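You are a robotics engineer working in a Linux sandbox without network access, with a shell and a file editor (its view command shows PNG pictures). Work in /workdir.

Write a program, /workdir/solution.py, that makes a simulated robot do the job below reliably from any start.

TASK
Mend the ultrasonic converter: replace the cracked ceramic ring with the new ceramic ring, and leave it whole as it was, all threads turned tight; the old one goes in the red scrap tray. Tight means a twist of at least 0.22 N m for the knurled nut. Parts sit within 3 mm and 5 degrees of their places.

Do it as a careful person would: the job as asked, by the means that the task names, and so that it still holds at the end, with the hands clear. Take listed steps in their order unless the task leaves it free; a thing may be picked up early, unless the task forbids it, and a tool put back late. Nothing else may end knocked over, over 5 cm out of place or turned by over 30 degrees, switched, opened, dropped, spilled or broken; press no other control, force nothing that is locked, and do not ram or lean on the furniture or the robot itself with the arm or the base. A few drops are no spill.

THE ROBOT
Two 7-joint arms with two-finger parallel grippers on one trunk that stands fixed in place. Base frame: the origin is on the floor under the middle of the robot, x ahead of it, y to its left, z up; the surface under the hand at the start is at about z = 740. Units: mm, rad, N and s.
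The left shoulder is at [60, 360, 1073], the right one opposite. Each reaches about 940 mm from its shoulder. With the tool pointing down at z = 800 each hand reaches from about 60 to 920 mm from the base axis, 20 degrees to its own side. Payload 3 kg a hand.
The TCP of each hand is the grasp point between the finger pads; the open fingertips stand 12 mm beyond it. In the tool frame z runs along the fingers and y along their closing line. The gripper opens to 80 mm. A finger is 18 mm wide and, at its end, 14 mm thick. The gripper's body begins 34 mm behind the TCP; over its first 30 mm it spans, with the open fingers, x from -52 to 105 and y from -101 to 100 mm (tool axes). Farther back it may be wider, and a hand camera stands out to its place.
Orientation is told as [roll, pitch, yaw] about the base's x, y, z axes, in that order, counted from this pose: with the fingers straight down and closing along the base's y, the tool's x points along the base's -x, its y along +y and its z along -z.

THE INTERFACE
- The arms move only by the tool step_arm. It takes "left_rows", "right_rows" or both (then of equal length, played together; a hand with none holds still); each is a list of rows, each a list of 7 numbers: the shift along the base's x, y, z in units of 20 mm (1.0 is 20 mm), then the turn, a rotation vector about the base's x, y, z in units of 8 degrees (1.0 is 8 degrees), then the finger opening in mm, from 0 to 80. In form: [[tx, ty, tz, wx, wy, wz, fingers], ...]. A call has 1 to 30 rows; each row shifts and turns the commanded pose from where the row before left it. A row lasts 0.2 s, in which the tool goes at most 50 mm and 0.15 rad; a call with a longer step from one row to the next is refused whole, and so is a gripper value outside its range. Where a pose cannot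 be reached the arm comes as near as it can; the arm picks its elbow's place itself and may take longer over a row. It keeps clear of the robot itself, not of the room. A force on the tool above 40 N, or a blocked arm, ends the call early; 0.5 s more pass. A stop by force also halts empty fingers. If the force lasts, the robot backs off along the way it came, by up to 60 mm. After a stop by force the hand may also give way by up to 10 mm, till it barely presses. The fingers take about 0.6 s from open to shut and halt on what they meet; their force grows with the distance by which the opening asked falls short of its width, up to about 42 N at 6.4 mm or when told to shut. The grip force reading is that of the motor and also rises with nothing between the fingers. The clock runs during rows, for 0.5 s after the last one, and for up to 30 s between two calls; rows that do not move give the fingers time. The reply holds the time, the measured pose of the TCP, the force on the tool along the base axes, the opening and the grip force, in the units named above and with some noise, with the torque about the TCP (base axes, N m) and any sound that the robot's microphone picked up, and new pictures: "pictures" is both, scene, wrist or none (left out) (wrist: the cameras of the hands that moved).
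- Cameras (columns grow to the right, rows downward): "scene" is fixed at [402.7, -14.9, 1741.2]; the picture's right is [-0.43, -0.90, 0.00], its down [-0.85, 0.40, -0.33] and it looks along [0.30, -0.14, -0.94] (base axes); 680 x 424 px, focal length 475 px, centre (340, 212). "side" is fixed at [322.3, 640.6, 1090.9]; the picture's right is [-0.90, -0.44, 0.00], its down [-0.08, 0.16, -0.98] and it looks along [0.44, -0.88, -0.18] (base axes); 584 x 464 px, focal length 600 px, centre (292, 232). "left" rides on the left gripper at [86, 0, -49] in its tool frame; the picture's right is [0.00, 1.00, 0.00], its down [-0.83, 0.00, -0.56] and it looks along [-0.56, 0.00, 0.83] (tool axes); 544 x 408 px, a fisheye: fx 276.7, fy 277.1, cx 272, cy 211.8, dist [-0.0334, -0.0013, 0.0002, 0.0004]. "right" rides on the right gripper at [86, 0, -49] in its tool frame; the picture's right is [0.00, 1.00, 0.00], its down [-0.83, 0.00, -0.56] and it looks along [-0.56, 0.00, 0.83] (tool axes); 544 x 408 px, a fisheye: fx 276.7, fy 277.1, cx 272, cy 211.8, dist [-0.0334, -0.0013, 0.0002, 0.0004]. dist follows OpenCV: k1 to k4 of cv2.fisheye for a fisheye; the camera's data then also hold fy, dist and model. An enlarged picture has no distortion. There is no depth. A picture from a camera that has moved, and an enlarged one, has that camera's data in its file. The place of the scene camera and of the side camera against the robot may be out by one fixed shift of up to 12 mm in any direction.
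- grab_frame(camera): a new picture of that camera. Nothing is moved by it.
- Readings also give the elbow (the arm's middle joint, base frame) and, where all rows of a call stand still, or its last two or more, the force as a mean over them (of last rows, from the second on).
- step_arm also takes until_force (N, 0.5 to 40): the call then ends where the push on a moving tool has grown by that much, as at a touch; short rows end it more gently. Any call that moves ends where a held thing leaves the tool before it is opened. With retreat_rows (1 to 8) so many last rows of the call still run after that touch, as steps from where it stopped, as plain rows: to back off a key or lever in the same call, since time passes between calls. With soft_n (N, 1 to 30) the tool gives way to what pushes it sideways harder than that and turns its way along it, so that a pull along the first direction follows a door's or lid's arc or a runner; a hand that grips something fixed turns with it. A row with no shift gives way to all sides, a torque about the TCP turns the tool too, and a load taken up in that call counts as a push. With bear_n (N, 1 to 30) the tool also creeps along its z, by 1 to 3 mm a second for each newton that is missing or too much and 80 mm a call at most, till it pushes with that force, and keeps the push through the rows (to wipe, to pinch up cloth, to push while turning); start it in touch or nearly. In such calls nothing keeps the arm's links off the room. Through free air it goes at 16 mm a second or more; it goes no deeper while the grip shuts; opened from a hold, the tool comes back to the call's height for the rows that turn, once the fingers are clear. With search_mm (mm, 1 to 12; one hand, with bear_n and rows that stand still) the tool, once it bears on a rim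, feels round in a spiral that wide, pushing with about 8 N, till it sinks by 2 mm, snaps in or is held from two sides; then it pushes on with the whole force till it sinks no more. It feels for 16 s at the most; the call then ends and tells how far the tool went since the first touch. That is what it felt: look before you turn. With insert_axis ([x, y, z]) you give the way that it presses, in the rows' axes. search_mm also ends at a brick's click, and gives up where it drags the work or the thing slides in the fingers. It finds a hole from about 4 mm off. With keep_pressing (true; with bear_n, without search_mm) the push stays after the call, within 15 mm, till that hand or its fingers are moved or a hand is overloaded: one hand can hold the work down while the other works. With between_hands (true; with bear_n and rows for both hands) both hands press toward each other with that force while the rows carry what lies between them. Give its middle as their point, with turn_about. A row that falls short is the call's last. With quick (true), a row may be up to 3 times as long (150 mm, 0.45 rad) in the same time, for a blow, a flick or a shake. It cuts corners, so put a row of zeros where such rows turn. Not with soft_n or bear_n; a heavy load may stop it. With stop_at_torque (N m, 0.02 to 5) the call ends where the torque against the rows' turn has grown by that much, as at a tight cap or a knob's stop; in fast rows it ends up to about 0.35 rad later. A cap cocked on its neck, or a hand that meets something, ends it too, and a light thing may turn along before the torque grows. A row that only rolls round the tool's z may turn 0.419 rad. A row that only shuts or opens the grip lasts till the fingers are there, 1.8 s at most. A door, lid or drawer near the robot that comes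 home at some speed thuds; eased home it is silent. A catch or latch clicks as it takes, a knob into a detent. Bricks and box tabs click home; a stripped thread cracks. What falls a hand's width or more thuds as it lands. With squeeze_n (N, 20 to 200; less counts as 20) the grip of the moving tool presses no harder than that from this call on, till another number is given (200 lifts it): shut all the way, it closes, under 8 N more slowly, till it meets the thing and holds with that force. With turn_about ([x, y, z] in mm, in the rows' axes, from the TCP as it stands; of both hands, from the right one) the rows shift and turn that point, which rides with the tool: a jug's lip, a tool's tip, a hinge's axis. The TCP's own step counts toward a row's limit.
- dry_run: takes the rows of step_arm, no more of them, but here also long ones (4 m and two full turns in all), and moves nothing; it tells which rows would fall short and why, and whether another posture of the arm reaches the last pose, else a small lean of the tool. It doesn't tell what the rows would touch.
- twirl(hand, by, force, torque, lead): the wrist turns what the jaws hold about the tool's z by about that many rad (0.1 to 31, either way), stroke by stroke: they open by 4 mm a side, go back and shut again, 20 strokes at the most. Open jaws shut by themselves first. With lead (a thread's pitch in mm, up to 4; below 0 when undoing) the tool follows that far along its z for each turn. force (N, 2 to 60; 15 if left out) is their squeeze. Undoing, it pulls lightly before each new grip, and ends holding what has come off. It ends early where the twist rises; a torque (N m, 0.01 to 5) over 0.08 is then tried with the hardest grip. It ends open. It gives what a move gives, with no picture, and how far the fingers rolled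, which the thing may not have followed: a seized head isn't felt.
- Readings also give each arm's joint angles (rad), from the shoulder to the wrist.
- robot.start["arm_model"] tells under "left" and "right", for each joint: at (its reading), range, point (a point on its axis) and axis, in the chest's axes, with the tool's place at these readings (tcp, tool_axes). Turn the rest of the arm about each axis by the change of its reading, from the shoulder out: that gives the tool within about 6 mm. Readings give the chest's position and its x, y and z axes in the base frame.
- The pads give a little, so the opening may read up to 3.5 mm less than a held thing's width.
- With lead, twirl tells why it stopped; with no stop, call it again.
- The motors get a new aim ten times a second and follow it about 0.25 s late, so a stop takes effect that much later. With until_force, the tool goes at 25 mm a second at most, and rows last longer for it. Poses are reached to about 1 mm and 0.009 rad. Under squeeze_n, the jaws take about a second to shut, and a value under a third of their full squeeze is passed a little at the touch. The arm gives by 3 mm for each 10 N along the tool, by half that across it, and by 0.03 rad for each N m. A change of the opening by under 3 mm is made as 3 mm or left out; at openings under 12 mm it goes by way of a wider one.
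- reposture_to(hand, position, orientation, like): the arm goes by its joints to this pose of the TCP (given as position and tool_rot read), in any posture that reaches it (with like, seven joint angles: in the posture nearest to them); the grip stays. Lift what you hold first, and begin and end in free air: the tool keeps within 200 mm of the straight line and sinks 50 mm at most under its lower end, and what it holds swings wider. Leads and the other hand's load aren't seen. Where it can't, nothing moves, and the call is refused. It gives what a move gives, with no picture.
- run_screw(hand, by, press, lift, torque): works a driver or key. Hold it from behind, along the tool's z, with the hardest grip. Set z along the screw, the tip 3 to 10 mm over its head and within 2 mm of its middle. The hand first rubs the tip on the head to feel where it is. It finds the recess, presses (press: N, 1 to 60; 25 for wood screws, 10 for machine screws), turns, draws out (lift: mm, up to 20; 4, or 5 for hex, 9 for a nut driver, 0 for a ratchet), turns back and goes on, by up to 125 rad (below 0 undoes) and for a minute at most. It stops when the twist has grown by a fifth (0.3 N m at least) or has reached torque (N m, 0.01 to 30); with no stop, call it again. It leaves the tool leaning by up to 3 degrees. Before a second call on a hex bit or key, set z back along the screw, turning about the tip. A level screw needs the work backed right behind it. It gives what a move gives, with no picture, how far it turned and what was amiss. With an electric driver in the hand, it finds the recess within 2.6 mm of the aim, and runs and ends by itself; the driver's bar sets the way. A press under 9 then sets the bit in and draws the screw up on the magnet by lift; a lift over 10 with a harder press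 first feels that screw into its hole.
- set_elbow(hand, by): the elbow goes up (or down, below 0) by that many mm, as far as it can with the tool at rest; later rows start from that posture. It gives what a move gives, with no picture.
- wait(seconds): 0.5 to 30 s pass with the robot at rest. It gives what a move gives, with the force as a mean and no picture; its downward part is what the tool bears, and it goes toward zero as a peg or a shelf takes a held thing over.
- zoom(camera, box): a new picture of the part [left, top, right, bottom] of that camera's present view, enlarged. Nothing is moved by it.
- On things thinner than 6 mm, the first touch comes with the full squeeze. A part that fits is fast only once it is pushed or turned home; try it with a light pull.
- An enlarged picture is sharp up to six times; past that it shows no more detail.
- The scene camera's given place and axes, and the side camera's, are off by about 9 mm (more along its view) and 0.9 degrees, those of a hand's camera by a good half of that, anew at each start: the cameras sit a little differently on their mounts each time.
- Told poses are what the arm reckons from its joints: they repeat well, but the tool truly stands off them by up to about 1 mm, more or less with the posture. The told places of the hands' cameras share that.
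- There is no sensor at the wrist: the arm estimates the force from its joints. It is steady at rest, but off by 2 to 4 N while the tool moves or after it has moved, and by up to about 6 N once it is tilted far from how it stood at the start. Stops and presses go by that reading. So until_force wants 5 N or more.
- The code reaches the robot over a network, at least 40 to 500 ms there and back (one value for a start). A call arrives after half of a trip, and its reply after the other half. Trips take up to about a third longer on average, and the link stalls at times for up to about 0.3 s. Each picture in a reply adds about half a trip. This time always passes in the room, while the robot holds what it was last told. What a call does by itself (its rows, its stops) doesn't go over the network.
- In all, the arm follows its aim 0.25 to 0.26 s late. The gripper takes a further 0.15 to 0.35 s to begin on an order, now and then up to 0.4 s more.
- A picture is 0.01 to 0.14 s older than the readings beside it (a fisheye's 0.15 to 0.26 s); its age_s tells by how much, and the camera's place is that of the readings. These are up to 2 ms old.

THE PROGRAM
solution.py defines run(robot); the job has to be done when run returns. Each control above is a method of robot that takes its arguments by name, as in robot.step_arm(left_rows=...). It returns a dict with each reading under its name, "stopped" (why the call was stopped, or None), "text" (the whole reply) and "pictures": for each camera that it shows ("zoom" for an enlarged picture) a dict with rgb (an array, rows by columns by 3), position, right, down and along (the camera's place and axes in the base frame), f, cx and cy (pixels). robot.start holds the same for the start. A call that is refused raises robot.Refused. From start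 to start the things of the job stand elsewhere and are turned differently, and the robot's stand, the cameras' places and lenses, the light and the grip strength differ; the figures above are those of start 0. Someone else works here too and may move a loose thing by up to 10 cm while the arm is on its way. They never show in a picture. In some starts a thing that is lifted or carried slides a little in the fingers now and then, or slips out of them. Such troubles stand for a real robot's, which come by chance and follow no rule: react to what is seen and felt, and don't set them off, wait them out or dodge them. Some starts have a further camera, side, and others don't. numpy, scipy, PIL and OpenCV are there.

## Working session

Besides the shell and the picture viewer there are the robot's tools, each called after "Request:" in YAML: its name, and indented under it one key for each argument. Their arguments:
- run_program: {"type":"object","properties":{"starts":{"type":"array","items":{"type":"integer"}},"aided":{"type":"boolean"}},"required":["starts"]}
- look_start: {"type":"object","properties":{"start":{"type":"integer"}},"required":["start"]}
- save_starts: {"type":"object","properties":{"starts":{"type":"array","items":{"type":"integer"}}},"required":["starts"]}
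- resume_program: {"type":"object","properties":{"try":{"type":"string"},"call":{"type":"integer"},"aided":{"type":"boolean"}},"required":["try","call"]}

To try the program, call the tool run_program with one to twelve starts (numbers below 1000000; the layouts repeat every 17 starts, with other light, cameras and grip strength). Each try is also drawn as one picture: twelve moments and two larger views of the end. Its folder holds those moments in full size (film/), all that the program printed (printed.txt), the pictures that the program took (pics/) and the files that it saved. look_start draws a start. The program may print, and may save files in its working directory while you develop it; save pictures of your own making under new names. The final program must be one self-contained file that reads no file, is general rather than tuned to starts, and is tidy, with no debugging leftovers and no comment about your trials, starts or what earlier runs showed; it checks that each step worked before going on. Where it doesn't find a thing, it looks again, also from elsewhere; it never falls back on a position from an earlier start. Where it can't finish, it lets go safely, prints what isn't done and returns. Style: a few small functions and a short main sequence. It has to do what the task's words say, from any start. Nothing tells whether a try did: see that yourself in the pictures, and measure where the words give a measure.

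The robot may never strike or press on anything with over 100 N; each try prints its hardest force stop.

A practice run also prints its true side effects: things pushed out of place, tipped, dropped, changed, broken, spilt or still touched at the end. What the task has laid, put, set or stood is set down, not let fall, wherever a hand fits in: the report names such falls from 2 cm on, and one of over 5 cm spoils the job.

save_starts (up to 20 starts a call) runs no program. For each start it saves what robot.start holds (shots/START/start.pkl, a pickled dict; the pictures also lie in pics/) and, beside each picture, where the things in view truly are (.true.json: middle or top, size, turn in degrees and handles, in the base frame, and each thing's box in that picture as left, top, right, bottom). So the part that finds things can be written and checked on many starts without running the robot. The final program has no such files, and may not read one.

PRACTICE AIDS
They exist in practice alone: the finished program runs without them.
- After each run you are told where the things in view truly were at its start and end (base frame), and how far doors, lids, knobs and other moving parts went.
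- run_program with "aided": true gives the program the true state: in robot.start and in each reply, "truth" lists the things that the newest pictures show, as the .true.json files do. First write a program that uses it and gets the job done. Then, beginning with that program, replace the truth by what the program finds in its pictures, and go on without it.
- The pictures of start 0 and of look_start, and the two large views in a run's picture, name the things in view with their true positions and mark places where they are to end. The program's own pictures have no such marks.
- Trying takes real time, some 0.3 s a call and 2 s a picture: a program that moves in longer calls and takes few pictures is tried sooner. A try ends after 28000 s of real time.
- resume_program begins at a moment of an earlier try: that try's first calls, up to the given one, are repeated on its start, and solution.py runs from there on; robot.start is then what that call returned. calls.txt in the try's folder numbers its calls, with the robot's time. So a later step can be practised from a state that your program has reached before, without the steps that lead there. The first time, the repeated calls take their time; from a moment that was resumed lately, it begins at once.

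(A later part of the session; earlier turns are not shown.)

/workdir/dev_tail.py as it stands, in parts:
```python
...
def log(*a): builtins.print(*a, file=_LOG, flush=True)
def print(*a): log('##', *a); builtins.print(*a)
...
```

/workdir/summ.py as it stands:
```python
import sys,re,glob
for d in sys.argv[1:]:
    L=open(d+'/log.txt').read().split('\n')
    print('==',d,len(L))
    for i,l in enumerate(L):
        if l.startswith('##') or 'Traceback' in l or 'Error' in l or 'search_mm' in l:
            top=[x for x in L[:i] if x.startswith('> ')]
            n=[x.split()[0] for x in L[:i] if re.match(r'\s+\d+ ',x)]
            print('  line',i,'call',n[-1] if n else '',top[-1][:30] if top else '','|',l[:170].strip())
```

Request:
run_program:
  starts: [18,19,20,21,22,23,24,25,26,31,32,33]
  aided: true

```text
start 18: the program ran to its end; ended at 1164 s after 494 calls; force stops 0; side effects: none; picture: runs/024_start18/film.png
truly, at the start (base frame, mm): ceramic ring middle [776.0, 140.0, 744.0], turned 171.0 degrees; converter cover middle [770.0, -60.0, 859.0], turned -90.0 degrees; red scrap tray top [710.0, -250.0, 744.0], turned -90.0 degrees; scrap tray middle [710.0, -250.0, 755.0], turned -90.0 degrees
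truly, at the end (base frame, mm): ceramic ring middle [770.0, -60.0, 832.0], turned 169.0 degrees; converter cover middle [770.0, -60.0, 859.0], turned -91.0 degrees; cracked ceramic ring middle [709.0, -250.0, 748.0], turned -89.0 degrees; red scrap tray top [710.0, -250.0, 744.0], turned -90.0 degrees; scrap tray middle [710.0, -250.0, 755.0], turned -90.0 degrees
Setback: the upper ring slipped from the fingers
The converter is mended.

start 19: the program ran to its end; ended at 1070 s after 489 calls; force stops 0; side effects: none; picture: runs/024_start19/film.png
truly, at the start (base frame, mm): ceramic ring middle [739.0, 91.0, 744.0], turned 44.0 degrees; converter cover middle [770.0, -60.0, 859.0], turned -90.0 degrees; red scrap tray top [710.0, -250.0, 744.0], turned -90.0 degrees; scrap tray middle [710.0, -250.0, 755.0], turned -90.0 degrees
truly, at the end (base frame, mm): ceramic ring middle [770.0, -60.0, 832.0], turned 45.0 degrees; converter cover middle [770.0, -60.0, 859.0], turned -90.0 degrees; cracked ceramic ring middle [708.0, -249.0, 748.0], turned -90.0 degrees; red scrap tray top [710.0, -250.0, 744.0], turned -90.0 degrees; scrap tray middle [710.0, -250.0, 755.0], turned -90.0 degrees
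Setback: the back block is no longer where it was
The converter is mended.

start 20: the program ran to its end; ended at 1056 s after 476 calls; force stops 0; side effects: none; picture: runs/024_start20/film.png
truly, at the start (base frame, mm): ceramic ring middle [669.0, 180.0, 744.0], turned -176.0 degrees; converter cover middle [770.0, -10.0, 859.0], turned -90.0 degrees; red scrap tray top [710.0, -200.0, 744.0], turned -90.0 degrees; scrap tray middle [710.0, -200.0, 755.0], turned -90.0 degrees
truly, at the end (base frame, mm): ceramic ring middle [770.0, -10.0, 832.0], turned -176.0 degrees; converter cover middle [770.0, -10.0, 859.0], turned -90.0 degrees; cracked ceramic ring middle [709.0, -201.0, 748.0], turned -90.0 degrees; red scrap tray top [710.0, -200.0, 744.0], turned -90.0 degrees; scrap tray middle [710.0, -200.0, 755.0], turned -90.0 degrees
The converter is mended.

start 21: the program ran to its end; ended at 1260 s after 479 calls; force stops 0; side effects: none; picture: runs/024_start21/film.png
truly, at the start (base frame, mm): ceramic ring middle [819.0, -30.0, 744.0], turned -139.0 degrees; converter cover middle [770.0, -160.0, 859.0], turned -90.0 degrees; red scrap tray top [710.0, -350.0, 744.0], turned -90.0 degrees
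truly, at the end (base frame, mm): ceramic ring middle [771.0, -160.0, 832.0], turned -136.0 degrees; converter cover middle [770.0, -160.0, 859.0], turned -90.0 degrees; cracked ceramic ring middle [708.0, -350.0, 748.0], turned -91.0 degrees; red scrap tray top [710.0, -350.0, 744.0], turned -90.0 degrees; scrap tray middle [710.0, -350.0, 755.0], turned -90.0 degrees
The converter is mended.

start 22: the program ran to its end; ended at 1204 s after 474 calls; force stops 0; side effects: none; picture: runs/024_start22/film.png
truly, at the start (base frame, mm): ceramic ring middle [741.0, 94.0, 744.0], turned -89.0 degrees; converter cover middle [770.0, -60.0, 859.0], turned -90.0 degrees; red scrap tray top [710.0, -250.0, 744.0], turned -90.0 degrees; scrap tray middle [710.0, -250.0, 755.0], turned -90.0 degrees
truly, at the end (base frame, mm): ceramic ring middle [770.0, -59.0, 832.0], turned -89.0 degrees; converter cover middle [770.0, -60.0, 859.0], turned -90.0 degrees; cracked ceramic ring middle [709.0, -251.0, 748.0], turned -90.0 degrees; red scrap tray top [710.0, -250.0, 744.0], turned -90.0 degrees; scrap tray middle [710.0, -250.0, 755.0], turned -90.0 degrees
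The converter is mended.

start 23: the program ran to its end; ended at 1069 s after 481 calls; force stops 0; side effects: none; picture: runs/024_start23/film.png
truly, at the start (base frame, mm): ceramic ring middle [696.0, 144.0, 744.0], turned -123.0 degrees; converter cover middle [770.0, -60.0, 859.0], turned -90.0 degrees; red scrap tray top [640.0, -3.0, 744.0], turned 30.0 degrees; scrap tray middle [640.0, -3.0, 755.0], turned 30.0 degrees
truly, at the end (base frame, mm): ceramic ring middle [770.0, -60.0, 832.0], turned -125.0 degrees; converter cover middle [770.0, -60.0, 859.0], turned -90.0 degrees; cracked ceramic ring middle [640.0, -2.0, 748.0], turned -109.0 degrees; red scrap tray top [640.0, -3.0, 744.0], turned 30.0 degrees
The converter is mended.

start 24: the program ran to its end; ended at 1152 s after 483 calls; force stops 0; side effects: none; picture: runs/024_start24/film.png
truly, at the start (base frame, mm): ceramic ring middle [777.0, 212.0, 744.0], turned 102.0 degrees; converter cover middle [770.0, -10.0, 859.0], turned -90.0 degrees; red scrap tray top [710.0, -200.0, 744.0], turned -90.0 degrees
truly, at the end (base frame, mm): ceramic ring middle [769.0, -11.0, 832.0], turned 104.0 degrees; converter cover middle [770.0, -10.0, 859.0], turned -91.0 degrees; cracked ceramic ring middle [709.0, -200.0, 748.0], turned -92.0 degrees; red scrap tray top [710.0, -200.0, 744.0], turned -90.0 degrees; scrap tray middle [710.0, -200.0, 755.0], turned -90.0 degrees
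The converter is mended.

start 25: the program ran to its end; ended at 1154 s after 474 calls; force stops 0; side effects: none; picture: runs/024_start25/film.png
truly, at the start (base frame, mm): ceramic ring middle [766.0, 78.0, 744.0], turned 59.0 degrees; converter cover middle [770.0, -60.0, 859.0], turned -90.0 degrees; red scrap tray top [710.0, -250.0, 744.0], turned -90.0 degrees
truly, at the end (base frame, mm): ceramic ring middle [771.0, -60.0, 832.0], turned 58.0 degrees; converter cover middle [770.0, -60.0, 859.0], turned -90.0 degrees; cracked ceramic ring middle [708.0, -250.0, 748.0], turned -90.0 degrees; red scrap tray top [710.0, -250.0, 744.0], turned -90.0 degrees; scrap tray middle [710.0, -250.0, 755.0], turned -90.0 degrees
The converter is mended.

start 26: the program ran to its end; ended at 1098 s after 477 calls; force stops 0; side effects: none; picture: runs/024_start26/film.png
truly, at the start (base frame, mm): ceramic ring middle [651.0, 210.0, 744.0], turned -149.0 degrees; converter cover middle [770.0, -10.0, 859.0], turned -90.0 degrees; red scrap tray top [710.0, -200.0, 744.0], turned -90.0 degrees
truly, at the end (base frame, mm): ceramic ring middle [769.0, -10.0, 832.0], turned -149.0 degrees; converter cover middle [770.0, -10.0, 859.0], turned -90.0 degrees; cracked ceramic ring middle [708.0, -200.0, 748.0], turned -89.0 degrees; red scrap tray top [710.0, -200.0, 744.0], turned -90.0 degrees; scrap tray middle [710.0, -200.0, 755.0], turned -90.0 degrees
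The converter is mended.

start 31: the program ran to its end; ended at 1134 s after 485 calls; force stops 0; side effects: none; picture: runs/024_start31/film.png
truly, at the start (base frame, mm): ceramic ring middle [645.0, 116.0, 744.0], turned -77.0 degrees; converter cover middle [770.0, -60.0, 859.0], turned -90.0 degrees; red scrap tray top [710.0, -250.0, 744.0], turned -90.0 degrees; scrap tray middle [710.0, -250.0, 755.0], turned -90.0 degrees
truly, at the end (base frame, mm): ceramic ring middle [770.0, -60.0, 832.0], turned -77.0 degrees; converter cover middle [770.0, -60.0, 859.0], turned -90.0 degrees; cracked ceramic ring middle [709.0, -250.0, 748.0], turned -90.0 degrees; red scrap tray top [710.0, -250.0, 744.0], turned -90.0 degrees; scrap tray middle [710.0, -250.0, 755.0], turned -90.0 degrees
Setback: the nut slipped from the fingers
Setback: the back block slipped from the fingers
Setback: the back block is no longer where it was
The converter is mended.

start 32: the program ran to its end; ended at 1030 s after 443 calls; force stops 0; side effects: none; picture: runs/024_start32/film.png
truly, at the start (base frame, mm): ceramic ring middle [692.0, 71.0, 744.0], turned -107.0 degrees; converter cover middle [770.0, -60.0, 859.0], turned -90.0 degrees; red scrap tray top [710.0, -250.0, 744.0], turned -90.0 degrees; scrap tray middle [710.0, -250.0, 755.0], turned -90.0 degrees
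truly, at the end (base frame, mm): ceramic ring middle [771.0, -60.0, 832.0], turned -77.0 degrees; converter cover middle [770.0, -60.0, 859.0], turned -90.0 degrees; cracked ceramic ring middle [708.0, -250.0, 748.0], turned -90.0 degrees; red scrap tray top [710.0, -250.0, 744.0], turned -90.0 degrees; scrap tray middle [710.0, -250.0, 755.0], turned -90.0 degrees
The converter is mended.

start 33: the program ran to its end; ended at 617 s after 189 calls; force stops 0; side effects: none; picture: runs/024_start33/film.png
truly, at the start (base frame, mm): ceramic ring middle [721.0, 54.0, 744.0], turned 140.0 degrees; converter cover middle [770.0, -60.0, 859.0], turned -90.0 degrees; red scrap tray top [710.0, -250.0, 744.0], turned -90.0 degrees; scrap tray middle [710.0, -250.0, 755.0], turned -90.0 degrees
truly, at the end (base frame, mm): ceramic ring middle [721.0, 54.0, 744.0], turned 140.0 degrees; copper electrode middle [767.0, -60.0, 845.0], turned 180.0 degrees; ceramic ring middle [770.0, -60.0, 842.0], turned -90.0 degrees; steel back block middle [770.0, -60.0, 855.0], turned -90.0 degrees; knurled nut middle [646.0, 100.0, 747.0], turned -92.0 degrees; converter cover middle [609.0, -60.0, 787.0], turned -90.0 degrees; cracked ceramic ring middle [770.0, -60.0, 832.0], turned -90.0 degrees; red scrap tray top [710.0, -250.0, 744.0], turned -90.0 degrees; scrap tray middle [710.0, -250.0, 755.0], turned -90.0 degrees
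Setback: something is in the way of the nut
Setback: something is in the way of the nut
Setback: something is in the way of the nut
Setback: something is in the way of the nut
Setback: something is in the way of the nut
Setback: something is in the way of the nut
Setback: something is in the way of the nut
Setback: something is in the way of the nut
Not done: the job got no further than "put aside nut".
Setback: something is in the way of the nut
Setback: something is in the way of the nut
```

```bash
cd /workdir && python3 summ.py runs/024_start* | head -40; grep -n "put_aside nut" runs/024_start33/log.txt | head -2; awk '/put_aside nut/{f=1} f' runs/024_start33/log.txt | head -70 | cut -c1-220
```

```text
== runs/024_start18 861
  line 584 call 334 > install upper ring | ## Setback: the upper ring slipped from the fingers
  line 856 call 492 > install cover | ## The converter is mended.
== runs/024_start19 860
  line 629 call 355 > install back block | ## Setback: the back block is no longer where it was
  line 855 call 487 > install cover | ## The converter is mended.
== runs/024_start20 830
  line 825 call 474 > install cover | ## The converter is mended.
== runs/024_start21 833
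  line 828 call 477 > install cover | ## The converter is mended.
== runs/024_start22 823
  line 818 call 472 > install cover | ## The converter is mended.
== runs/024_start23 838
  line 833 call 479 > install cover | ## The converter is mended.
== runs/024_start24 837
  line 832 call 481 > install cover | ## The converter is mended.
== runs/024_start25 823
  line 818 call 472 > install cover | ## The converter is mended.
== runs/024_start26 831
  line 826 call 475 > install cover | ## The converter is mended.
== runs/024_start31 864
  line 190 call 112 > put_aside nut | ## Setback: the nut slipped from the fingers
  line 234 call 134 > put_aside back block | ## Setback: the back block slipped from the fingers
  line 634 call 352 > install back block | ## Setback: the back block is no longer where it was
  line 859 call 483 > install cover | ## The converter is mended.
== runs/024_start32 779
  line 774 call 441 > install cover | ## The converter is mended.
== runs/024_start33 305
  line 189 call 116 > put_aside nut | ## Setback: something is in the way of the nut
  line 200 call 123 > set_down right [650.0, 99.5] | ## Setback: something is in the way of the nut
  line 211 call 130 > set_down right [649.8, 99.6] | ## Setback: something is in the way of the nut
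  line 222 call 137 > set_down right [649.9, 99.8] | ## Setback: something is in the way of the nut
  line 233 call 144 > set_down right [649.7, 99.4] | ## Setback: something is in the way of the nut
  line 244 call 151 > set_down right [649.0, 99.1] | ## Setback: something is in the way of the nut
  line 255 call 158 > set_down right [648.7, 99.0] | ## Setback: something is in the way of the nut
  line 266 call 165 > set_down right [648.4, 99.0] | ## Setback: something is in the way of the nut
  line 267 call 165 > set_down right [648.4, 99.0] | ## Not done: the job got no further than "put aside nut".
  line 278 call 172 > set_down right [648.2, 99.4] | ## Setback: something is in the way of the nut
  line 289 call 179 > set_down right [647.7, 98.9] | ## Setback: something is in the way of the nut
149:> put_aside nut
> put_aside nut
>> on_stud nut
        88 t=115 r step_ 5x->30  p=[770.9, -60.9, 188.6] r=[-0.5, 0.1, 0.1] F=[-0.1, 0.9, -1.1] w=30.3/0.0   
        89 t=116 r step_ 1x->30 {'pictures': 'wrist'} p=[771.0, -60.9, 189.5] r=[-0.4, 0.0, 0.0] F=[-0.7, 0.8, -0.6] w=30.3/0.1   
        90 zoom
           true ring 721,54 z0 y140 | electrode 767,-60 z96 y180 | ring 770,-60 z98 y-90 | block 770,-60 z106 y-90 | nut 770,-60 z124 y-90 | cover 609,-60 z0 y-90 | cracked 770,-60 z88 y-90 | tray 710,-250 z0 y-90
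=== fit_foot ((14, (15, 5.4))) [770.9, -61.0] -> (0.62, [770.7, -61.2, 124.0]) 0.2s
== on_stud -> (., [770.7, -61.2, 124.0]) 
== tab_angle (770.85, -61.02, 96) -> 3.15 0.2s
>> free_place right nut [770.9, -61.0]
        91 t=118 r step_ 6x->30  p=[600.4, -60.6, 300.8] r=[-0.1, 0.0, -0.4] F=[0.2, -0.1, -0.5] w=30.3/0.1   
        92 t=119 r step_ 1x->30 {'pictures': 'wrist'} p=[600.9, -60.4, 300.4] r=[-0.1, 0.1, -0.4] F=[0.3, 0.6, -1.4] w=30.3/0.0   
== free_place -> [650.9, 99.0] 
        93 t=122 r step_ 6x->30  p=[771.2, -60.9, 189.1] r=[0.1, -0.1, 0.2] F=[0.7, 0.1, 0.1] w=30.3/0.0   
>> take_off nut [770.7, -61.2, 124.0]
>>> reach_for nut Grasp(right [770.9, -61.0, 124.0] [770.9, -61.0, 139.5] [0.0, 0.0, -0.0])
        94 t=123 r step_ 1x->46  p=[770.9, -60.9, 190.1] r=[0.1, -0.1, 0.2] F=[0.8, -0.8, 0.2] w=46.2/0.2   
        95 t=125 r step_ 6x->46 {'until_force': 8} p=[770.9, -61.7, 163.6] r=[0.0, -0.1, -0.3] F=[0.2, -0.1, 0.3] w=46.2/0.0   
        96 t=126 r step_ 3x->46 {'until_force': 8} p=[770.2, -61.0, 149.6] r=[0.0, -0.1, -0.4] F=[0.7, 0.4, -0.6] w=46.2/0.1   
        97 t=128 r step_ 5x->46 {'until_force': 5} p=[771.2, -61.2, 139.6] r=[0.1, -0.1, 0.1] F=[1.9, -0.5, -0.5] w=46.2/0.0   
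>>> unscrew
        98 t=199 r twirl  {'by': -20, 'force': 60, 'torque': 1.0, 'lead': np.float64(-1.5)} p=[770.4, -61.6, 144.7] r=[-0.2, 0.5, -130.3] F=[0.1, 0.2, 0.0] w=45.2/0.1  -16.581 ['fingers rolled: -16.581']
        99 t=264 r twirl  {'by': -20, 'force': 60, 'torque': 1.0, 'lead': np.float64(-1.5)} p=[770.6, -61.4, 148.0] r=[-0.6, -0.1, -130.1] F=[0.0, -1.3, -1.1] w=45.2/0.1  -12.566 ['fingers rolled: -12.566']
       100 t=265 r step_ 1x->0  p=[770.6, -61.4, 148.0] r=[-0.6, -0.1, -130.1] F=[0.0, -1.3, -1.0] w=29.2/39.3   
       101 t=267 r step_ 4x->0 {'until_force': 8} p=[770.6, -61.4, 148.0] r=[-0.6, -0.1, -130.1] F=[-0.8, -1.6, -1.0] w=29.2/39.1 stopped in row 4 (right hand): the force on the tool changed by as much as was asked; the 
       102 t=268 r step_ 1x->0  p=[770.6, -61.4, 148.0] r=[-0.6, -0.1, -130.1] F=[-0.2, -1.3, -1.0] w=29.2/39.3   
       103 t=269 r step_ 1x->40  p=[770.6, -61.4, 148.0] r=[-0.6, 0.0, -130.1] F=[0.1, -1.3, -1.0] w=40.1/0.2   
       104 t=336 r twirl  {'by': -20, 'force': 60, 'torque': 1.0, 'lead': np.float64(-1.5)} p=[770.3, -61.7, 152.0] r=[-0.1, -0.1, -130.0] F=[0.6, -0.7, 0.2] w=45.2/0.0  -12.566 ['fingers rolled: -12.566']
       105 t=337 r step_ 1x->0  p=[770.3, -61.7, 152.0] r=[-0.1, -0.1, -130.0] F=[0.7, -0.7, 0.3] w=29.2/38.9   
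       106 t=338 r step_ 4x->0 {'until_force': 8} p=[770.4, -61.7, 152.0] r=[-0.1, -0.1, -130.0] F=[0.9, 0.0, -0.2] w=29.2/38.3 stopped in row 4 (right hand): the force on the tool changed by as much as was asked; the co
       107 t=339 r step_ 1x->0  p=[770.3, -61.7, 152.0] r=[-0.1, -0.1, -130.0] F=[0.7, 0.0, -0.1] w=29.2/38.9   
       108 t=340 r step_ 1x->40  p=[770.3, -61.7, 152.0] r=[-0.1, -0.1, -130.0] F=[0.7, 0.0, -0.1] w=40.1/0.0   
       109 t=409 r twirl  {'by': -20, 'force': 60, 'torque': 1.0, 'lead': np.float64(-1.5)} p=[769.3, -63.0, 154.6] r=[0.0, 0.1, -129.9] F=[0.4, 0.9, -1.7] w=44.9/0.1  -12.566 ['fingers rolled: -12.566']
       110 t=411 r step_ 1x->0  p=[769.3, -63.0, 154.6] r=[0.0, 0.1, -129.9] F=[0.1, 1.0, -1.4] w=28.9/39.2   
       111 t=412 r step_ 4x->0 {'until_force': 8} p=[769.7, -62.7, 160.7] r=[0.0, 0.1, -129.9] F=[-0.6, -0.7, -1.0] w=28.9/39.0   
       112 t=414 r step_ 7x->0  p=[769.3, -62.6, 175.6] r=[0.0, 0.1, -129.9] F=[1.1, 0.7, -1.1] w=28.9/39.1   
>> set_down right [650.9, 99.0]
       113 t=421 r step_ 29x->0  p=[650.7, 98.9, 169.3] r=[0.0, 0.1, 0.4] F=[-0.3, 0.5, -2.0] w=28.9/39.3   
       114 t=427 r step_ 30x->0 {'until_force': 8} p=[650.3, 99.6, 22.7] r=[0.0, 0.1, 0.0] F=[0.8, 0.5, -0.5] w=28.9/39.5   
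       115 t=429 r step_ 5x->0 {'until_force': 5} p=[650.3, 99.9, 21.7] r=[0.0, 0.1, 0.0] F=[0.2, 1.5, 0.1] w=28.9/39.3 stopped in row 3 (right hand): the force on the tool changed by as much as was asked; the commanded 
       116 t=430 r step_ 6x->0 {'until_force': 7} p=[650.5, 100.1, 21.7] r=[0.0, 0.2, 0.0] F=[-0.4, 1.4, -0.4] w=28.9/38.9 stopped in row 4 (right hand): the force on the tool changed by as much as was asked; the command
## Setback: something is in the way of the nut
       117 t=434 r step_ 19x->0  p=[650.0, 99.5, 168.5] r=[0.0, 0.1, 0.0] F=[1.3, 0.1, -1.3] w=28.9/38.9   
> free_place right nut [650.0, 99.5]
       118 t=436 r step_ 5x->0  p=[600.7, 98.4, 315.9] r=[-0.1, 0.2, 0.1] F=[1.6, 1.0, -1.3] w=28.9/39.1   
       119 t=437 r step_ 1x->0 {'pictures': 'wrist'} p=[600.8, 98.5, 316.0] r=[0.0, 0.2, 0.1] F=[1.1, 2.1, -0.8] w=28.9/38.7   
= free_place -> [650.0, 99.5] 
> set_down right [650.0, 99.5]
       120 t=439 r step_ 5x->0  p=[649.8, 99.4, 167.6] r=[0.0, -0.2, 0.0] F=[0.3, 0.3, -0.4] w=28.9/39.1   
       121 t=445 r step_ 30x->0 {'until_force': 8} p=[650.0, 99.7, 21.5] r=[0.0, -0.3, 0.0] F=[0.0, -2.1, 0.9] w=28.9/39.0   
       122 t=446 r step_ 4x->0 {'until_force': 5} p=[650.1, 99.7, 21.5] r=[0.0, -0.2, 0.0] F=[0.6, -1.6, -0.8] w=28.9/39.3 stopped in row 2 (right hand): the force on the tool changed by as much as was asked; the command
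       123 t=448 r step_ 6x->0 {'until_force': 7} p=[650.4, 99.9, 21.5] r=[0.0, -0.2, 0.0] F=[0.1, -1.4, -0.5] w=28.9/39.0 stopped in row 5 (right hand): the force on the tool changed by as much as was asked; the command
## Setback: something is in the way of the nut
       124 t=452 r step_ 19x->0  p=[649.7, 99.6, 167.9] r=[0.0, -0.2, 0.0] F=[-0.6, 1.1, -1.6] w=28.9/39.2   
> free_place right nut [649.8, 99.6]
       125 t=454 r step_ 5x->0  p=[600.6, 99.6, 316.5] r=[0.0, -0.2, 0.1] F=[0.2, -0.4, -2.9] w=28.9/39.0   
       126 t=455 r step_ 1x->0 {'pictures': 'wrist'} p=[600.7, 99.5, 316.7] r=[0.0, -0.2, 0.0] F=[0.0, -0.5, -2.2] w=28.9/39.2   
= free_place -> [649.8, 99.6] 
> set_down right [649.8, 99.6]
       127 t=457 r step_ 5x->0  p=[649.8, 99.5, 168.7] r=[-0.1, -0.1, 0.0] F=[1.3, 1.0, -2.7] w=28.9/38.6   
       128 t=464 r step_ 30x->0 {'until_force': 8} p=[649.9, 99.6, 21.6] r=[-0.1, -0.1, -0.1] F=[-0.3, -0.1, -0.1] w=28.9/38.9   
       129 t=465 r step_ 5x->0 {'until_force': 5} p=[650.1, 99.8, 21.5] r=[-0.1, 0.0, -0.1] F=[-0.5, -0.3, 0.3] w=28.9/39.0 stopped in row 3 (right hand): the force on the tool changed by as much as was asked; the comman
       130 t=466 r step_ 6x->0 {'until_force': 7} p=[650.4, 100.0, 21.5] r=[-0.1, 0.0, -0.1] F=[0.6, -0.3, 0.7] w=28.9/38.9 stopped in row 4 (right hand): the force on the tool changed by as much as was asked; the comman
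## Setback: something is in the way of the nut
       131 t=470 r step_ 19x->0  p=[649.9, 99.8, 168.1] r=[-0.1, 0.0, 0.0] F=[0.9, -0.3, -1.1] w=28.9/39.2   
> free_place right nut [649.9, 99.8]
       132 t=472 r step_ 5x->0  p=[599.9, 100.1, 315.6] r=[0.1, 0.2, 0.0] F=[1.8, -0.2, -2.7] w=28.9/38.6   
       133 t=473 r step_ 1x->0 {'pictures': 'wrist'} p=[600.0, 99.9, 315.9] r=[0.2, 0.2, 0.0] F=[0.6, 0.0, -1.9] w=28.9/39.4   
= free_place -> [649.9, 99.8] 
> set_down right [649.9, 99.8]
```

View /workdir/runs/024_start20/film.png

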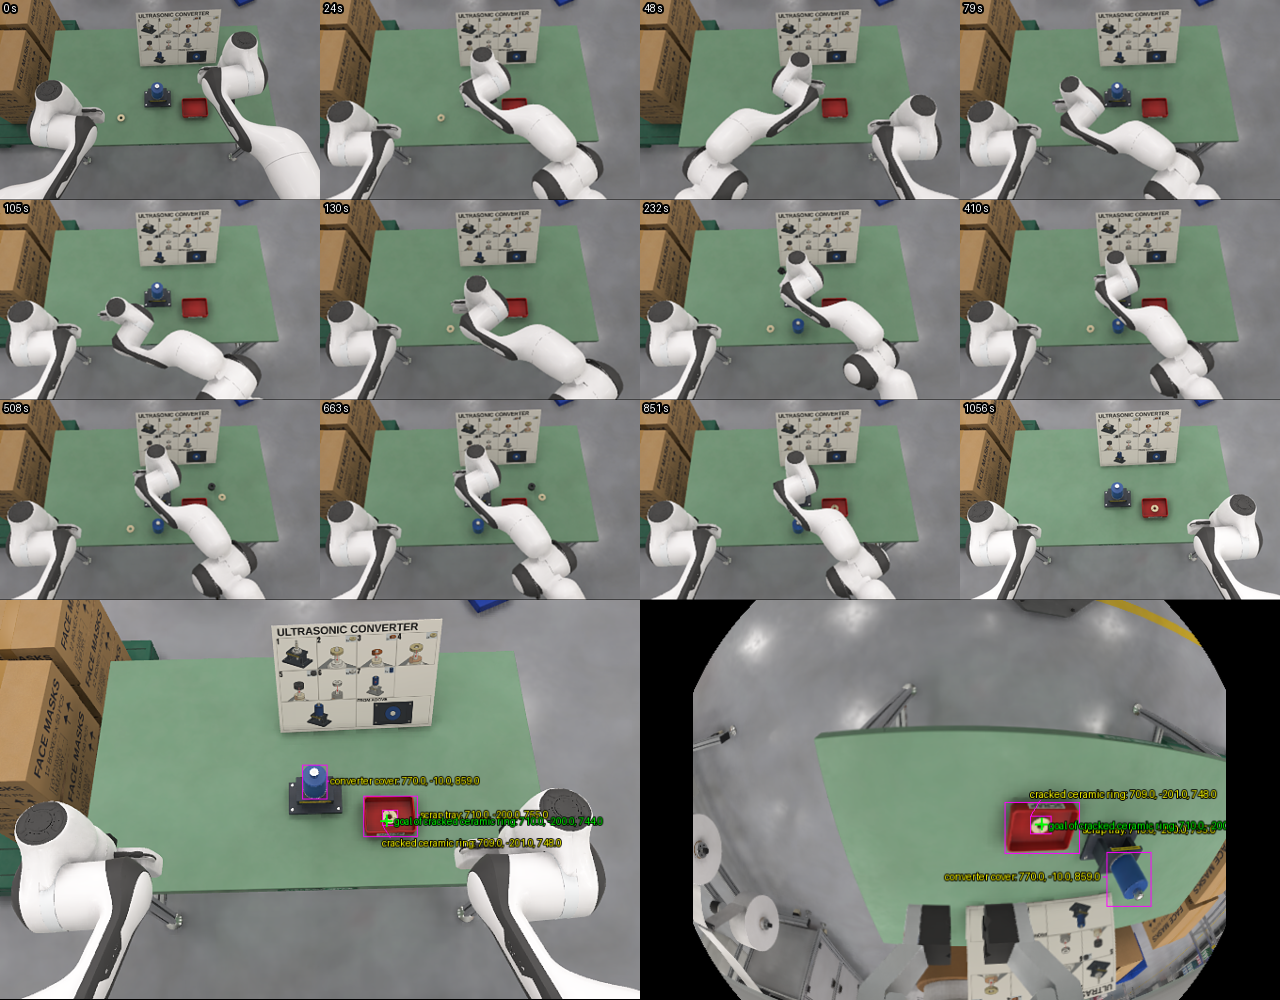

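```bash
cd /workdir && sed -n 576,600p runs/024_start18/log.txt | cut -c1-230; echo; sed -n 183,250p runs/024_start31/log.txt | grep -v "zoom$" | cut -c1-230
```

```text
           true ring 770,-60 z88 y169 | ring 610,181 z0 y-91 | nut 830,-339 z0 y87 | cover 610,-59 z0 y-91 | tray 710,-250 z0 y-90
=== fit_foot ((8, (19, 7.5))) [609.0, 182.7] -> (0.98, [610.0, 182.5, 0.0]) 0.0s
>>> reach_for upper ring Grasp(right [610.0, 182.5, 0.0] [610.0, 182.5, 14.5] [0.0, 0.0, 0.0])
       329 t=729 r step_ 1x->54  p=[609.9, 181.9, 49.9] r=[0.0, 0.1, -0.3] F=[-0.8, 0.8, 0.6] w=54.0/0.0   
       330 t=730 r step_ 2x->54 {'until_force': 8} p=[610.3, 183.3, 40.0] r=[-0.1, 0.1, -0.3] F=[-1.1, -0.1, 0.2] w=54.0/0.1   
       331 t=732 r step_ 4x->54 {'until_force': 8} p=[610.8, 182.4, 25.7] r=[0.0, 0.1, 0.2] F=[-1.5, 1.0, 0.9] w=54.0/0.2   
       332 t=734 r step_ 5x->54 {'until_force': 5} p=[609.7, 182.7, 14.5] r=[0.0, 0.1, 0.2] F=[0.9, 0.8, -0.8] w=54.0/0.0   
       333 t=736 r step_ 1x->0  p=[609.6, 183.0, 15.2] r=[0.2, -0.3, 0.2] F=[-0.8, 0.6, 0.1] w=36.8/49.2   
       334 t=737 r step_ 2x->0  p=[610.4, 182.2, 30.1] r=[0.0, 0.1, 0.3] F=[0.0, 1.5, -0.7] w=0.0/34.6 stopped in row 2 (right hand): the held thing left the tool; the commanded pose is now the measured one  
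## Setback: the upper ring slipped from the fingers
       335 t=738 r step_ 1x->48  p=[610.4, 182.1, 30.0] r=[0.0, 0.1, 0.3] F=[0.1, 1.6, -0.7] w=48.5/0.0   
       336 t=741 r step_ 11x->48  p=[610.1, 182.0, 191.1] r=[0.0, 0.0, 0.3] F=[0.9, -0.1, -0.6] w=48.5/0.1   
> install upper ring
>> on_stud upper ring
       337 t=744 r step_ 9x->48  p=[769.3, -59.0, 191.1] r=[0.1, 0.1, -0.1] F=[-0.4, 1.4, 0.5] w=48.5/0.1   
       338 t=745 r step_ 1x->48 {'pictures': 'wrist'} p=[769.3, -59.1, 190.6] r=[0.0, 0.1, -0.1] F=[-0.7, 0.2, 0.5] w=48.5/0.0   
       339 zoom
           true ring 770,-60 z88 y169 | electrode 767,-60 z96 y177 | ring 611,182 z0 y-91 | block 610,-279 z0 y-90 | nut 830,-339 z0 y87 | cover 610,-59 z0 y-91 | cracked 709,-250 z4 y-89 | tray 710,-250 z0 y-90
=== fit_foot ((8, (19, 7.5))) [769.6, -59.3] -> (0.42, [766.8, -59.3, 96.0]) 0.4s
== on_stud -> (., None) 
>> bring_near upper ring
>>> locate upper ring
       340 t=748 r step_ 9x->48  p=[611.5, 182.2, 219.9] r=[-0.1, 0.1, -0.2] F=[0.4, 0.9, 0.5] w=48.5/0.0   
       341 t=749 r step_ 1x->48 {'pictures': 'wrist'} p=[611.4, 182.4, 220.4] r=[0.0, 0.1, -0.1] F=[-0.5, 0.6, -0.2] w=48.5/0.1   
==== spot_parts upper ring -> ([609.2, 182.3]) 0.2s

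       106 t=294 r step_ 1x->0  p=[770.1, -59.5, 151.2] r=[-0.1, 0.8, -129.3] F=[1.3, 0.1, -1.4] w=29.0/40.0   
       107 t=295 r step_ 1x->40  p=[770.2, -59.5, 151.3] r=[-0.1, 0.8, -129.3] F=[1.7, 0.4, -1.4] w=40.2/0.0   
       108 t=344 r twirl  {'by': -20, 'force': 60, 'torque': 1.0, 'lead': np.float64(-1.5)} p=[770.5, -60.0, 160.0] r=[-0.7, 0.4, -129.4] F=[0.5, -1.1, -1.8] w=28.7/39.8 it has come off its thread and is still held -9.425 ['finger
       109 t=345 r step_ 1x->0  p=[770.5, -60.0, 160.0] r=[-0.7, 0.4, -129.4] F=[0.5, -1.0, -1.9] w=28.7/40.4   
       110 t=346 r step_ 4x->0 {'until_force': 8} p=[770.4, -60.2, 165.5] r=[-0.7, 0.4, -129.4] F=[0.2, -0.2, -2.9] w=28.7/39.9   
       111 t=348 r step_ 7x->0  p=[770.2, -59.6, 181.7] r=[-0.7, 0.4, -129.4] F=[0.8, -0.3, -2.4] w=28.7/40.2   
>> set_down right [830.9, -348.5]
       112 t=354 r step_ 29x->0  p=[830.1, -343.3, 169.7] r=[0.2, 0.1, 5.3] F=[0.5, -0.7, -0.1] w=0.0/21.8 stopped in row 29 (right hand): the held thing left the tool; the commanded pose is now the measured one  ['heard: thud']
## Setback: the nut slipped from the fingers
       113 t=356 r step_ 1x->40  p=[830.0, -343.4, 169.6] r=[0.2, 0.1, 5.3] F=[0.1, -0.5, -0.5] w=39.9/0.2   
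       114 t=357 r step_ 2x->40  p=[829.9, -343.5, 191.7] r=[0.2, 0.1, 5.3] F=[0.0, -0.7, -2.0] w=39.9/0.1   
> put_aside nut
>> on_stud nut
       115 t=360 r step_ 9x->40  p=[770.2, -57.6, 191.6] r=[-0.1, 0.0, 0.1] F=[-0.1, -1.7, -1.7] w=39.9/0.0   
       116 t=361 r step_ 1x->40 {'pictures': 'wrist'} p=[770.2, -57.7, 191.4] r=[0.1, 0.0, 0.2] F=[-0.1, -1.5, -2.0] w=39.9/0.0   
           true ring 645,116 z0 y-77 | electrode 767,-60 z96 y-180 | ring 770,-60 z98 y-90 | block 770,-60 z106 y-90 | nut 826,-330 z0 y82 | cover 610,-59 z0 y-90 | cracked 770,-60 z88 y-90 | tray 710,-250 z0 y-90
=== fit_foot ((14, (15, 5.4))) [770.9, -58.5] -> (0.29, [772.8, -58.5, 122.0]) 0.2s
== on_stud -> (., None) 
>> locate nut
       118 t=364 r step_ 9x->40  p=[829.3, -343.1, 221.4] r=[0.1, 0.1, -0.2] F=[-0.1, 1.2, -1.9] w=39.9/0.0   
       119 t=365 r step_ 1x->40 {'pictures': 'wrist'} p=[829.5, -343.1, 221.2] r=[-0.1, 0.0, -0.2] F=[0.2, 0.2, -1.7] w=39.9/0.0   
=== spot_parts nut -> ([736.2, -123.3], [805.2, -123.3], [826.2, -329.3]) 0.2s
       120 t=366 r step_ 1x->40 {'pictures': 'wrist'} p=[829.5, -343.2, 221.2] r=[-0.1, 0.0, -0.2] F=[0.2, 0.2, -1.6] w=39.9/0.0   
           true ring 645,116 z0 y-77 | electrode 767,-60 z96 y-180 | ring 770,-60 z98 y-90 | block 770,-60 z106 y-90 | nut 826,-330 z0 y82 | cover 610,-59 z0 y-90 | cracked 770,-60 z88 y-90 | tray 710,-250 z0 y-90
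=== fit_foot ((14, (15, 5.4))) [826.2, -329.3] -> (0.95, [827.4, -328.3, 0.0]) 0.1s
== locate -> ([827.4, -328.3, 0.0], 0.0, .) 
> is_the_cracked_one back block
= is_the_cracked_one -> False 
> put_aside back block
>> on_stud back block
       122 t=369 r step_ 9x->40  p=[770.9, -58.6, 191.9] r=[-0.1, 0.0, -0.3] F=[0.5, -0.8, -1.1] w=39.9/0.1   
       123 t=370 r step_ 1x->40 {'pictures': 'wrist'} p=[770.7, -58.7, 191.4] r=[0.0, 0.1, -0.2] F=[0.5, -0.5, -1.1] w=39.9/0.1   
           true ring 645,116 z0 y-77 | electrode 767,-60 z96 y-180 | ring 770,-60 z98 y-90 | block 770,-60 z106 y-90 | nut 826,-330 z0 y82 | cover 610,-59 z0 y-90 | cracked 770,-60 z88 y-90 | tray 710,-250 z0 y-90
=== fit_foot ((18, (19, 7.5))) [770.9, -58.5] -> (0.73, [771.1, -58.5, 106.0]) 0.4s
== on_stud -> (., [771.1, -58.5, 106.0]) 
>> free_place right back block [770.9, -58.5]
       125 t=373 r step_ 6x->40  p=[600.3, -59.6, 301.1] r=[0.0, -0.1, -0.2] F=[0.8, 0.3, -2.0] w=39.9/0.1   
       126 t=374 r step_ 1x->40 {'pictures': 'wrist'} p=[601.0, -59.5, 301.1] r=[0.0, 0.1, -0.2] F=[0.3, 0.4, -2.2] w=39.9/0.1   
== free_place -> [610.9, -278.5] 
       127 t=377 r step_ 6x->40  p=[771.3, -58.7, 191.9] r=[0.0, 0.2, -0.2] F=[0.3, -0.1, -2.2] w=39.9/0.2   
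>> take_off back block [771.1, -58.5, 106.0]
>>> reach_for back block Grasp(right [770.9, -58.5, 106.0] [770.9, -58.5, 123.0] [0.0, 0.0, 0.0])
       128 t=378 r step_ 1x->54  p=[770.2, -57.6, 191.6] r=[0.0, 0.1, 0.3] F=[0.1, -0.7, -2.1] w=53.9/0.1   
       129 t=381 r step_ 9x->54 {'until_force': 8} p=[770.3, -58.6, 148.5] r=[-0.1, -0.3, -0.2] F=[1.0, 0.2, -0.9] w=53.9/0.0   
       130 t=382 r step_ 3x->54 {'until_force': 8} p=[770.4, -59.0, 134.2] r=[-0.1, -0.3, -0.2] F=[0.3, -0.5, -1.5] w=53.9/0.0   
       131 t=384 r step_ 5x->54 {'until_force': 5} p=[770.5, -58.8, 123.6] r=[0.2, 0.0, 0.3] F=[-0.1, -0.5, -1.6] w=53.9/0.1   
       132 t=386 r step_ 1x->0  p=[770.8, -59.1, 124.3] r=[0.2, -0.1, 0.3] F=[0.3, -0.5, -1.5] w=37.4/40.4   
       133 t=388 r step_ 7x->0  p=[770.6, -59.3, 139.1] r=[-0.2, 0.3, 0.3] F=[-0.4, 0.7, -3.8] w=37.4/39.7   
       134 t=389 r step_ 2x->0  p=[770.9, -59.1, 153.7] r=[0.2, -0.1, -0.3] F=[-0.4, 0.1, -1.4] w=26.6/0.0 stopped in row 2 (right hand): the held thing left the tool; the commanded pose is now the measured one  
## Setback: the back block slipped from the fingers
       135 t=390 r step_ 1x->48  p=[771.0, -59.1, 153.8] r=[0.2, -0.1, -0.3] F=[-0.3, 0.2, -1.4] w=47.6/0.0   
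       136 t=392 r step_ 3x->48  p=[770.9, -59.2, 191.5] r=[0.2, -0.2, -0.2] F=[-0.2, -0.8, -2.1] w=47.6/0.0   
> put_aside back block
>> on_stud back block
       137 t=393 r step_ 1x->48  p=[770.9, -59.2, 191.2] r=[0.2, -0.1, -0.2] F=[-0.2, -0.8, -2.4] w=47.6/0.0   
       138 t=394 r step_ 1x->48 {'pictures': 'wrist'} p=[771.0, -59.2, 191.2] r=[0.2, -0.1, -0.2] F=[-0.3, -0.8, -2.3] w=47.6/0.0   
           true ring 645,116 z0 y-77 | electrode 767,-60 z96 y180 | ring 770,-60 z98 y-90 | block 770,-59 z106 y-91 | nut 826,-330 z0 y82 | cover 610,-59 z0 y-90 | cracked 770,-60 z88 y-90 | tray 710,-250 z0 y-90
=== fit_foot ((18, (19, 7.5))) [770.9, -58.5] -> (0.72, [770.8, -57.8, 106.0]) 0.4s
== on_stud -> (., [770.8, -57.8, 106.0]) 
>> free_place right back block [770.9, -58.5]
       140 t=396 r step_ 6x->48  p=[601.0, -58.2, 299.6] r=[0.0, -0.1, -0.2] F=[0.9, 0.4, -2.8] w=47.6/0.0   
       141 t=397 r step_ 1x->48 {'pictures': 'wrist'} p=[601.2, -58.1, 300.7] r=[0.0, 0.0, -0.2] F=[-0.2, 0.7, -2.7] w=47.6/0.0   
== free_place -> [610.9, -278.5] 
       142 t=400 r step_ 6x->48  p=[771.0, -57.7, 190.8] r=[-0.1, 0.2, 0.2] F=[0.0, -0.4, -2.8] w=47.6/0.0   
```

```bash
cd /workdir && for d in 18 19 20 21 22 23 24 25 26 31 32; do echo "== $d $(grep -o "electrode 7[0-9]*,-[0-9]* z9[0-9] y[-0-9]*[ A-Z0-9]*" runs/024_start$d/log.txt | tail -1) $(grep -o "nut 7[0-9]*,-[0-9]* z12[0-9] y[-0-9]*" runs/024_start$d/log.txt | tail -1) touch $(grep 'touch_knob ->' runs/024_start$d/log.txt | sed 's/.*-> //' | tr '\n' ' ') $(grep -A3 'until_force.: 28' runs/024_start$d/log.txt | head -1 | sed 's/.*p=/p=/' | cut -c1-200)"; grep -c snap runs/024_start$d/log.txt; done; grep -h "measure_hold" -A5 runs/024_start*/log.txt | grep fit_foot | sed 's/==* fit_foot//' | awk '{print}' | sed 's/(\(.*\)))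 \[/\1 [/' | sort | awk 'NR%3==0' | cut -c1-110
```

```text
== 18 electrode 768,-60 z96 y178  nut 770,-60 z124 y86 touch 0.5  -0.1   p=[769.7, -58.6, 178.5] r=[-0.1, -0.6, -0.3] F=[-6.6, -1.7, 26.4] w=0.0/36.7   ['heard: snap']
1
== 19 electrode 767,-59 z96 y178  nut 770,-60 z124 y78 touch 0.8  0.1   p=[770.1, -57.3, 178.8] r=[-0.1, -0.2, 0.0] F=[-8.3, -3.9, 28.4] w=0.0/36.8   ['heard: snap']
1
== 20 electrode 768,-10 z96 y179  nut 770,-10 z124 y86 touch 0.9  -0.2   p=[769.2, -10.3, 178.8] r=[0.0, -0.2, 0.1] F=[-8.7, -6.1, 26.9] w=0.0/33.9   ['heard: snap']
1
== 21 electrode 768,-160 z96 y177  nut 770,-160 z124 y85 touch 1.4  0.3   p=[769.7, -158.6, 179.4] r=[0.0, -0.1, 0.0] F=[-10.3, -1.8, 30.3] w=0.0/35.3   ['heard: snap']
1
== 22 electrode 767,-59 z96 y-179  nut 770,-60 z124 y85 touch 0.2  0.3   p=[770.7, -60.4, 178.4] r=[0.1, -0.4, -0.1] F=[-7.8, -1.7, 29.0] w=0.0/29.8   ['heard: snap']
1
== 23 electrode 768,-61 z96 y178  nut 770,-60 z124 y85 touch 0.1  0.1   p=[770.2, -59.1, 178.1] r=[0.1, -0.2, 0.0] F=[-8.9, -4.6, 27.6] w=0.0/25.7   ['heard: snap']
1
== 24 electrode 768,-11 z96 y177  nut 770,-10 z124 y81 touch 0.3  0.0   p=[769.3, -9.5, 178.2] r=[0.2, -0.4, 0.2] F=[-4.3, -3.3, 25.5] w=0.0/27.0   ['heard: snap']
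1
== 25 electrode 768,-59 z96 y179  nut 770,-60 z124 y81 touch -0.8  0.0   p=[770.2, -59.5, 177.0] r=[0.1, -0.3, 0.0] F=[-8.8, -3.7, 28.2] w=0.0/33.7   ['heard: snap']
1
== 26 electrode 768,-10 z96 y179  nut 770,-10 z124 y82 touch 1.3  0.0   p=[771.3, -9.4, 179.3] r=[0.2, -0.5, 0.0] F=[-6.4, -4.1, 25.7] w=0.0/35.1   ['heard: snap']
1
== 31 electrode 768,-60 z96 y179  nut 770,-60 z124 y77 touch 1.3  -0.1   p=[770.8, -57.9, 179.1] r=[0.3, -0.1, 0.2] F=[-6.6, -3.3, 26.2] w=0.0/29.9   ['heard: snap']
1
== 32 electrode 768,-60 z96 y179  nut 770,-60 z124 y87 touch 0.8  0.2   p=[771.5, -61.2, 178.7] r=[0.1, -0.2, 0.0] F=[-11.4, -1.2, 28.6] w=0.0/30.4   ['heard: snap']
1
 (14, (15, 5.4) [769.2, -9.8] -> (0.69, [770.3, -9.3, 151.2]) 0.1s
 (14, (15, 5.4) [769.9, -59.9] -> (0.84, [770.3, -59.5, 151.8]) 0.1s
 (14, (15, 5.4) [771.0, -58.3] -> (0.8, [770.8, -57.4, 152.3]) 0.2s
 (18, (19, 7.5) [769.1, -10.3] -> (0.83, [769.8, -10.4, 152.5]) 0.2s
 (18, (19, 7.5) [769.4, -58.7] -> (0.9, [770.2, -57.6, 151.6]) 0.2s
 (18, (19, 7.5) [770.5, -58.5] -> (0.85, [769.3, -58.1, 152.0]) 0.2s
 (18, (19, 7.5) [771.6, -61.1] -> (0.8, [772.3, -61.0, 151.8]) 0.2s
 (78, (28, 10)), (94, (10, 6) [769.0, -159.3] -> (0.36, [766.8, -159.1, 152.1]) 0.5s
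 (78, (28, 10)), (94, (10, 6) [769.9, -59.4] -> (0.36, [774.2, -59.3, 150.5]) 0.5s
 (78, (28, 10)), (94, (10, 6) [770.8, -9.8] -> (0.33, [773.5, -10.0, 151.3]) 0.4s
 (78, (28, 10)), (94, (10, 6) [771.5, -60.9] -> (0.39, [769.9, -61.1, 153.7]) 0.3s
 (8, (19, 7.5) [769.1, -9.5] -> (0.76, [768.8, -9.7, 152.4]) 0.2s
 (8, (19, 7.5) [769.3, -57.6] -> (0.74, [769.2, -57.0, 151.8]) 0.2s
 (8, (19, 7.5) [769.9, -10.1] -> (0.76, [771.1, -9.5, 151.6]) 0.2s
 (8, (19, 7.5) [770.3, -59.7] -> (0.8, [770.1, -58.7, 151.9]) 0.2s
 (8, (19, 7.5) [770.9, -60.0] -> (0.72, [771.2, -60.5, 152.4]) 0.2s
 (8, (19, 7.5) [771.4, -10.4] -> (0.77, [771.5, -10.9, 152.1]) 0.2s
 (8, (19, 7.5) [771.7, -61.0] -> (0.72, [771.3, -61.0, 151.8]) 0.2s
```

```bash
cd /workdir && python3 - <<'E'
import re,glob
import numpy as np
for d in sorted(glob.glob('runs/024_start*')):
    T=open(d+'/log.txt').read(); L=T.split('\n')
    if 'put_on electrode' not in T: continue
    m=re.findall(r'fit_mount .*?-> \((\[.*?\]), (\[.*?\])',T); axis=eval(m[1][1])
    ds=[]
    for i,l in enumerate(L):
        if l.startswith('>>> measure_hold'):
            ff=[x for x in L[i:i+6] if 'fit_foot' in x][0]
            a,b=[eval(v) for v in re.findall(r'\[.*?\]',ff)]
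            ds.append(round(b[1]-a[1],1))
    tab0=float(re.search(r'\n== tab_angle .*?-> ([0-9.]+)',T).group(1))
    i=[k for k,l in enumerate(L) if 'put_on electrode' in l][-1]
    rel=[x for x in L[i:i+14] if '1x->22' in x][0]
    p=eval(re.search(r'p=(\[.*?\])',rel).group(1)); r=eval(re.search(r'r=(\[.*?\])',rel).group(1))
    pk=[x for x in L[i-8:i] if '1x->0' in x][0]; rp=eval(re.search(r'r=(\[.*?\])',pk).group(1))
    before=[re.search(r'electrode \S+ z0 y(\S+)',x).group(1) for x in L[i-25:i] if re.search(r'electrode \S+ z0',x)][-1]
    ys=[re.search(r'electrode \S+ z96 y(\S+)',x).group(1) for x in L[i:] if re.search(r'electrode \S+ z96',x)]
    ta=[x.split('-> ')[1].split()[0] for x in L[i:i+25] if 'tab_angle' in x]
    ff=[eval(re.findall(r'\[.*?\]',x)[1]) for x in L[i:i+25] if 'fit_foot' in x][0]
    print(d[-2:],'delta',ds,'tab0 %.1f'%(np.degrees(tab0)-180),'pick hand',rp[2],'true',before,'| release dy %.1f yaw %.1f'%(p[1]-axis[1],r[2]),'true',ys[0],ys[-1],'seen',[round(np.degrees(float(t))-180,1) for t in ta],'disc dy %.1f'%(ff[1]-axis[1]))
E
```

```text
18 delta [1.0, 1.0, 1.1, 0.7, 0.8] tab0 -0.1 pick hand -2.8 true 178 | release dy -0.2 yaw -0.6 true 177 178 seen [np.float64(-3.0)] disc dy 0.1
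19 delta [0.6, 0.6, 0.1, 0.6, 0.3] tab0 0.5 pick hand 178.2 true 178 | release dy 0.5 yaw -179.8 true 179 178 seen [np.float64(-1.2)] disc dy 0.9
20 delta [-0.2, -0.3, -0.1, -0.2, 0.2] tab0 -0.1 pick hand 0.3 true -179 | release dy 0.6 yaw -0.6 true 179 179 seen [np.float64(-0.7)] disc dy 0.0
21 delta [0.3, 0.5, 0.4, 0.3, 0.2] tab0 -0.1 pick hand -0.2 true 180 | release dy 0.5 yaw -0.3 true 178 177 seen [np.float64(-3.0)] disc dy 0.7
22 delta [-0.4, -0.5, -0.6, -0.8, -0.5] tab0 0.5 pick hand 1.7 true -178 | release dy 0.0 yaw 0.1 true -178 -179 seen [np.float64(1.6)] disc dy 0.3
23 delta [1.0, 0.9, 0.9, 0.8, 1.0] tab0 -0.1 pick hand -1.7 true 178 | release dy -0.7 yaw 0.0 true 178 178 seen [np.float64(-2.4)] disc dy -0.4
24 delta [0.6, 0.6, 0.3, 0.5, 0.7] tab0 -0.7 pick hand -0.5 true 180 | release dy 0.3 yaw -0.5 true 177 177 seen [np.float64(-3.0)] disc dy 0.0
25 delta [0.3, 0.5, 0.4, 0.4, 0.1] tab0 0.5 pick hand -0.7 true 179 | release dy 0.5 yaw 0.5 true 180 179 seen [np.float64(-0.1)] disc dy 0.4
26 delta [-0.2, -0.5, -0.5, -0.3, -0.2] tab0 0.5 pick hand -0.9 true 179 | release dy 0.3 yaw 0.4 true -179 179 seen [np.float64(1.1)] disc dy 0.3
31 delta [0.7, 0.3, 0.5, 0.9, 1.0] tab0 0.5 pick hand -0.8 true 179 | release dy 0.3 yaw 0.4 true 179 179 seen [np.float64(-0.7)] disc dy 0.3
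32 delta [0.0, 0.3, 0.1, 0.4, -0.2] tab0 -0.7 pick hand 178.7 true 179 | release dy 0.4 yaw 179.6 true 179 179 seen [np.float64(-1.2)] disc dy 0.0
```

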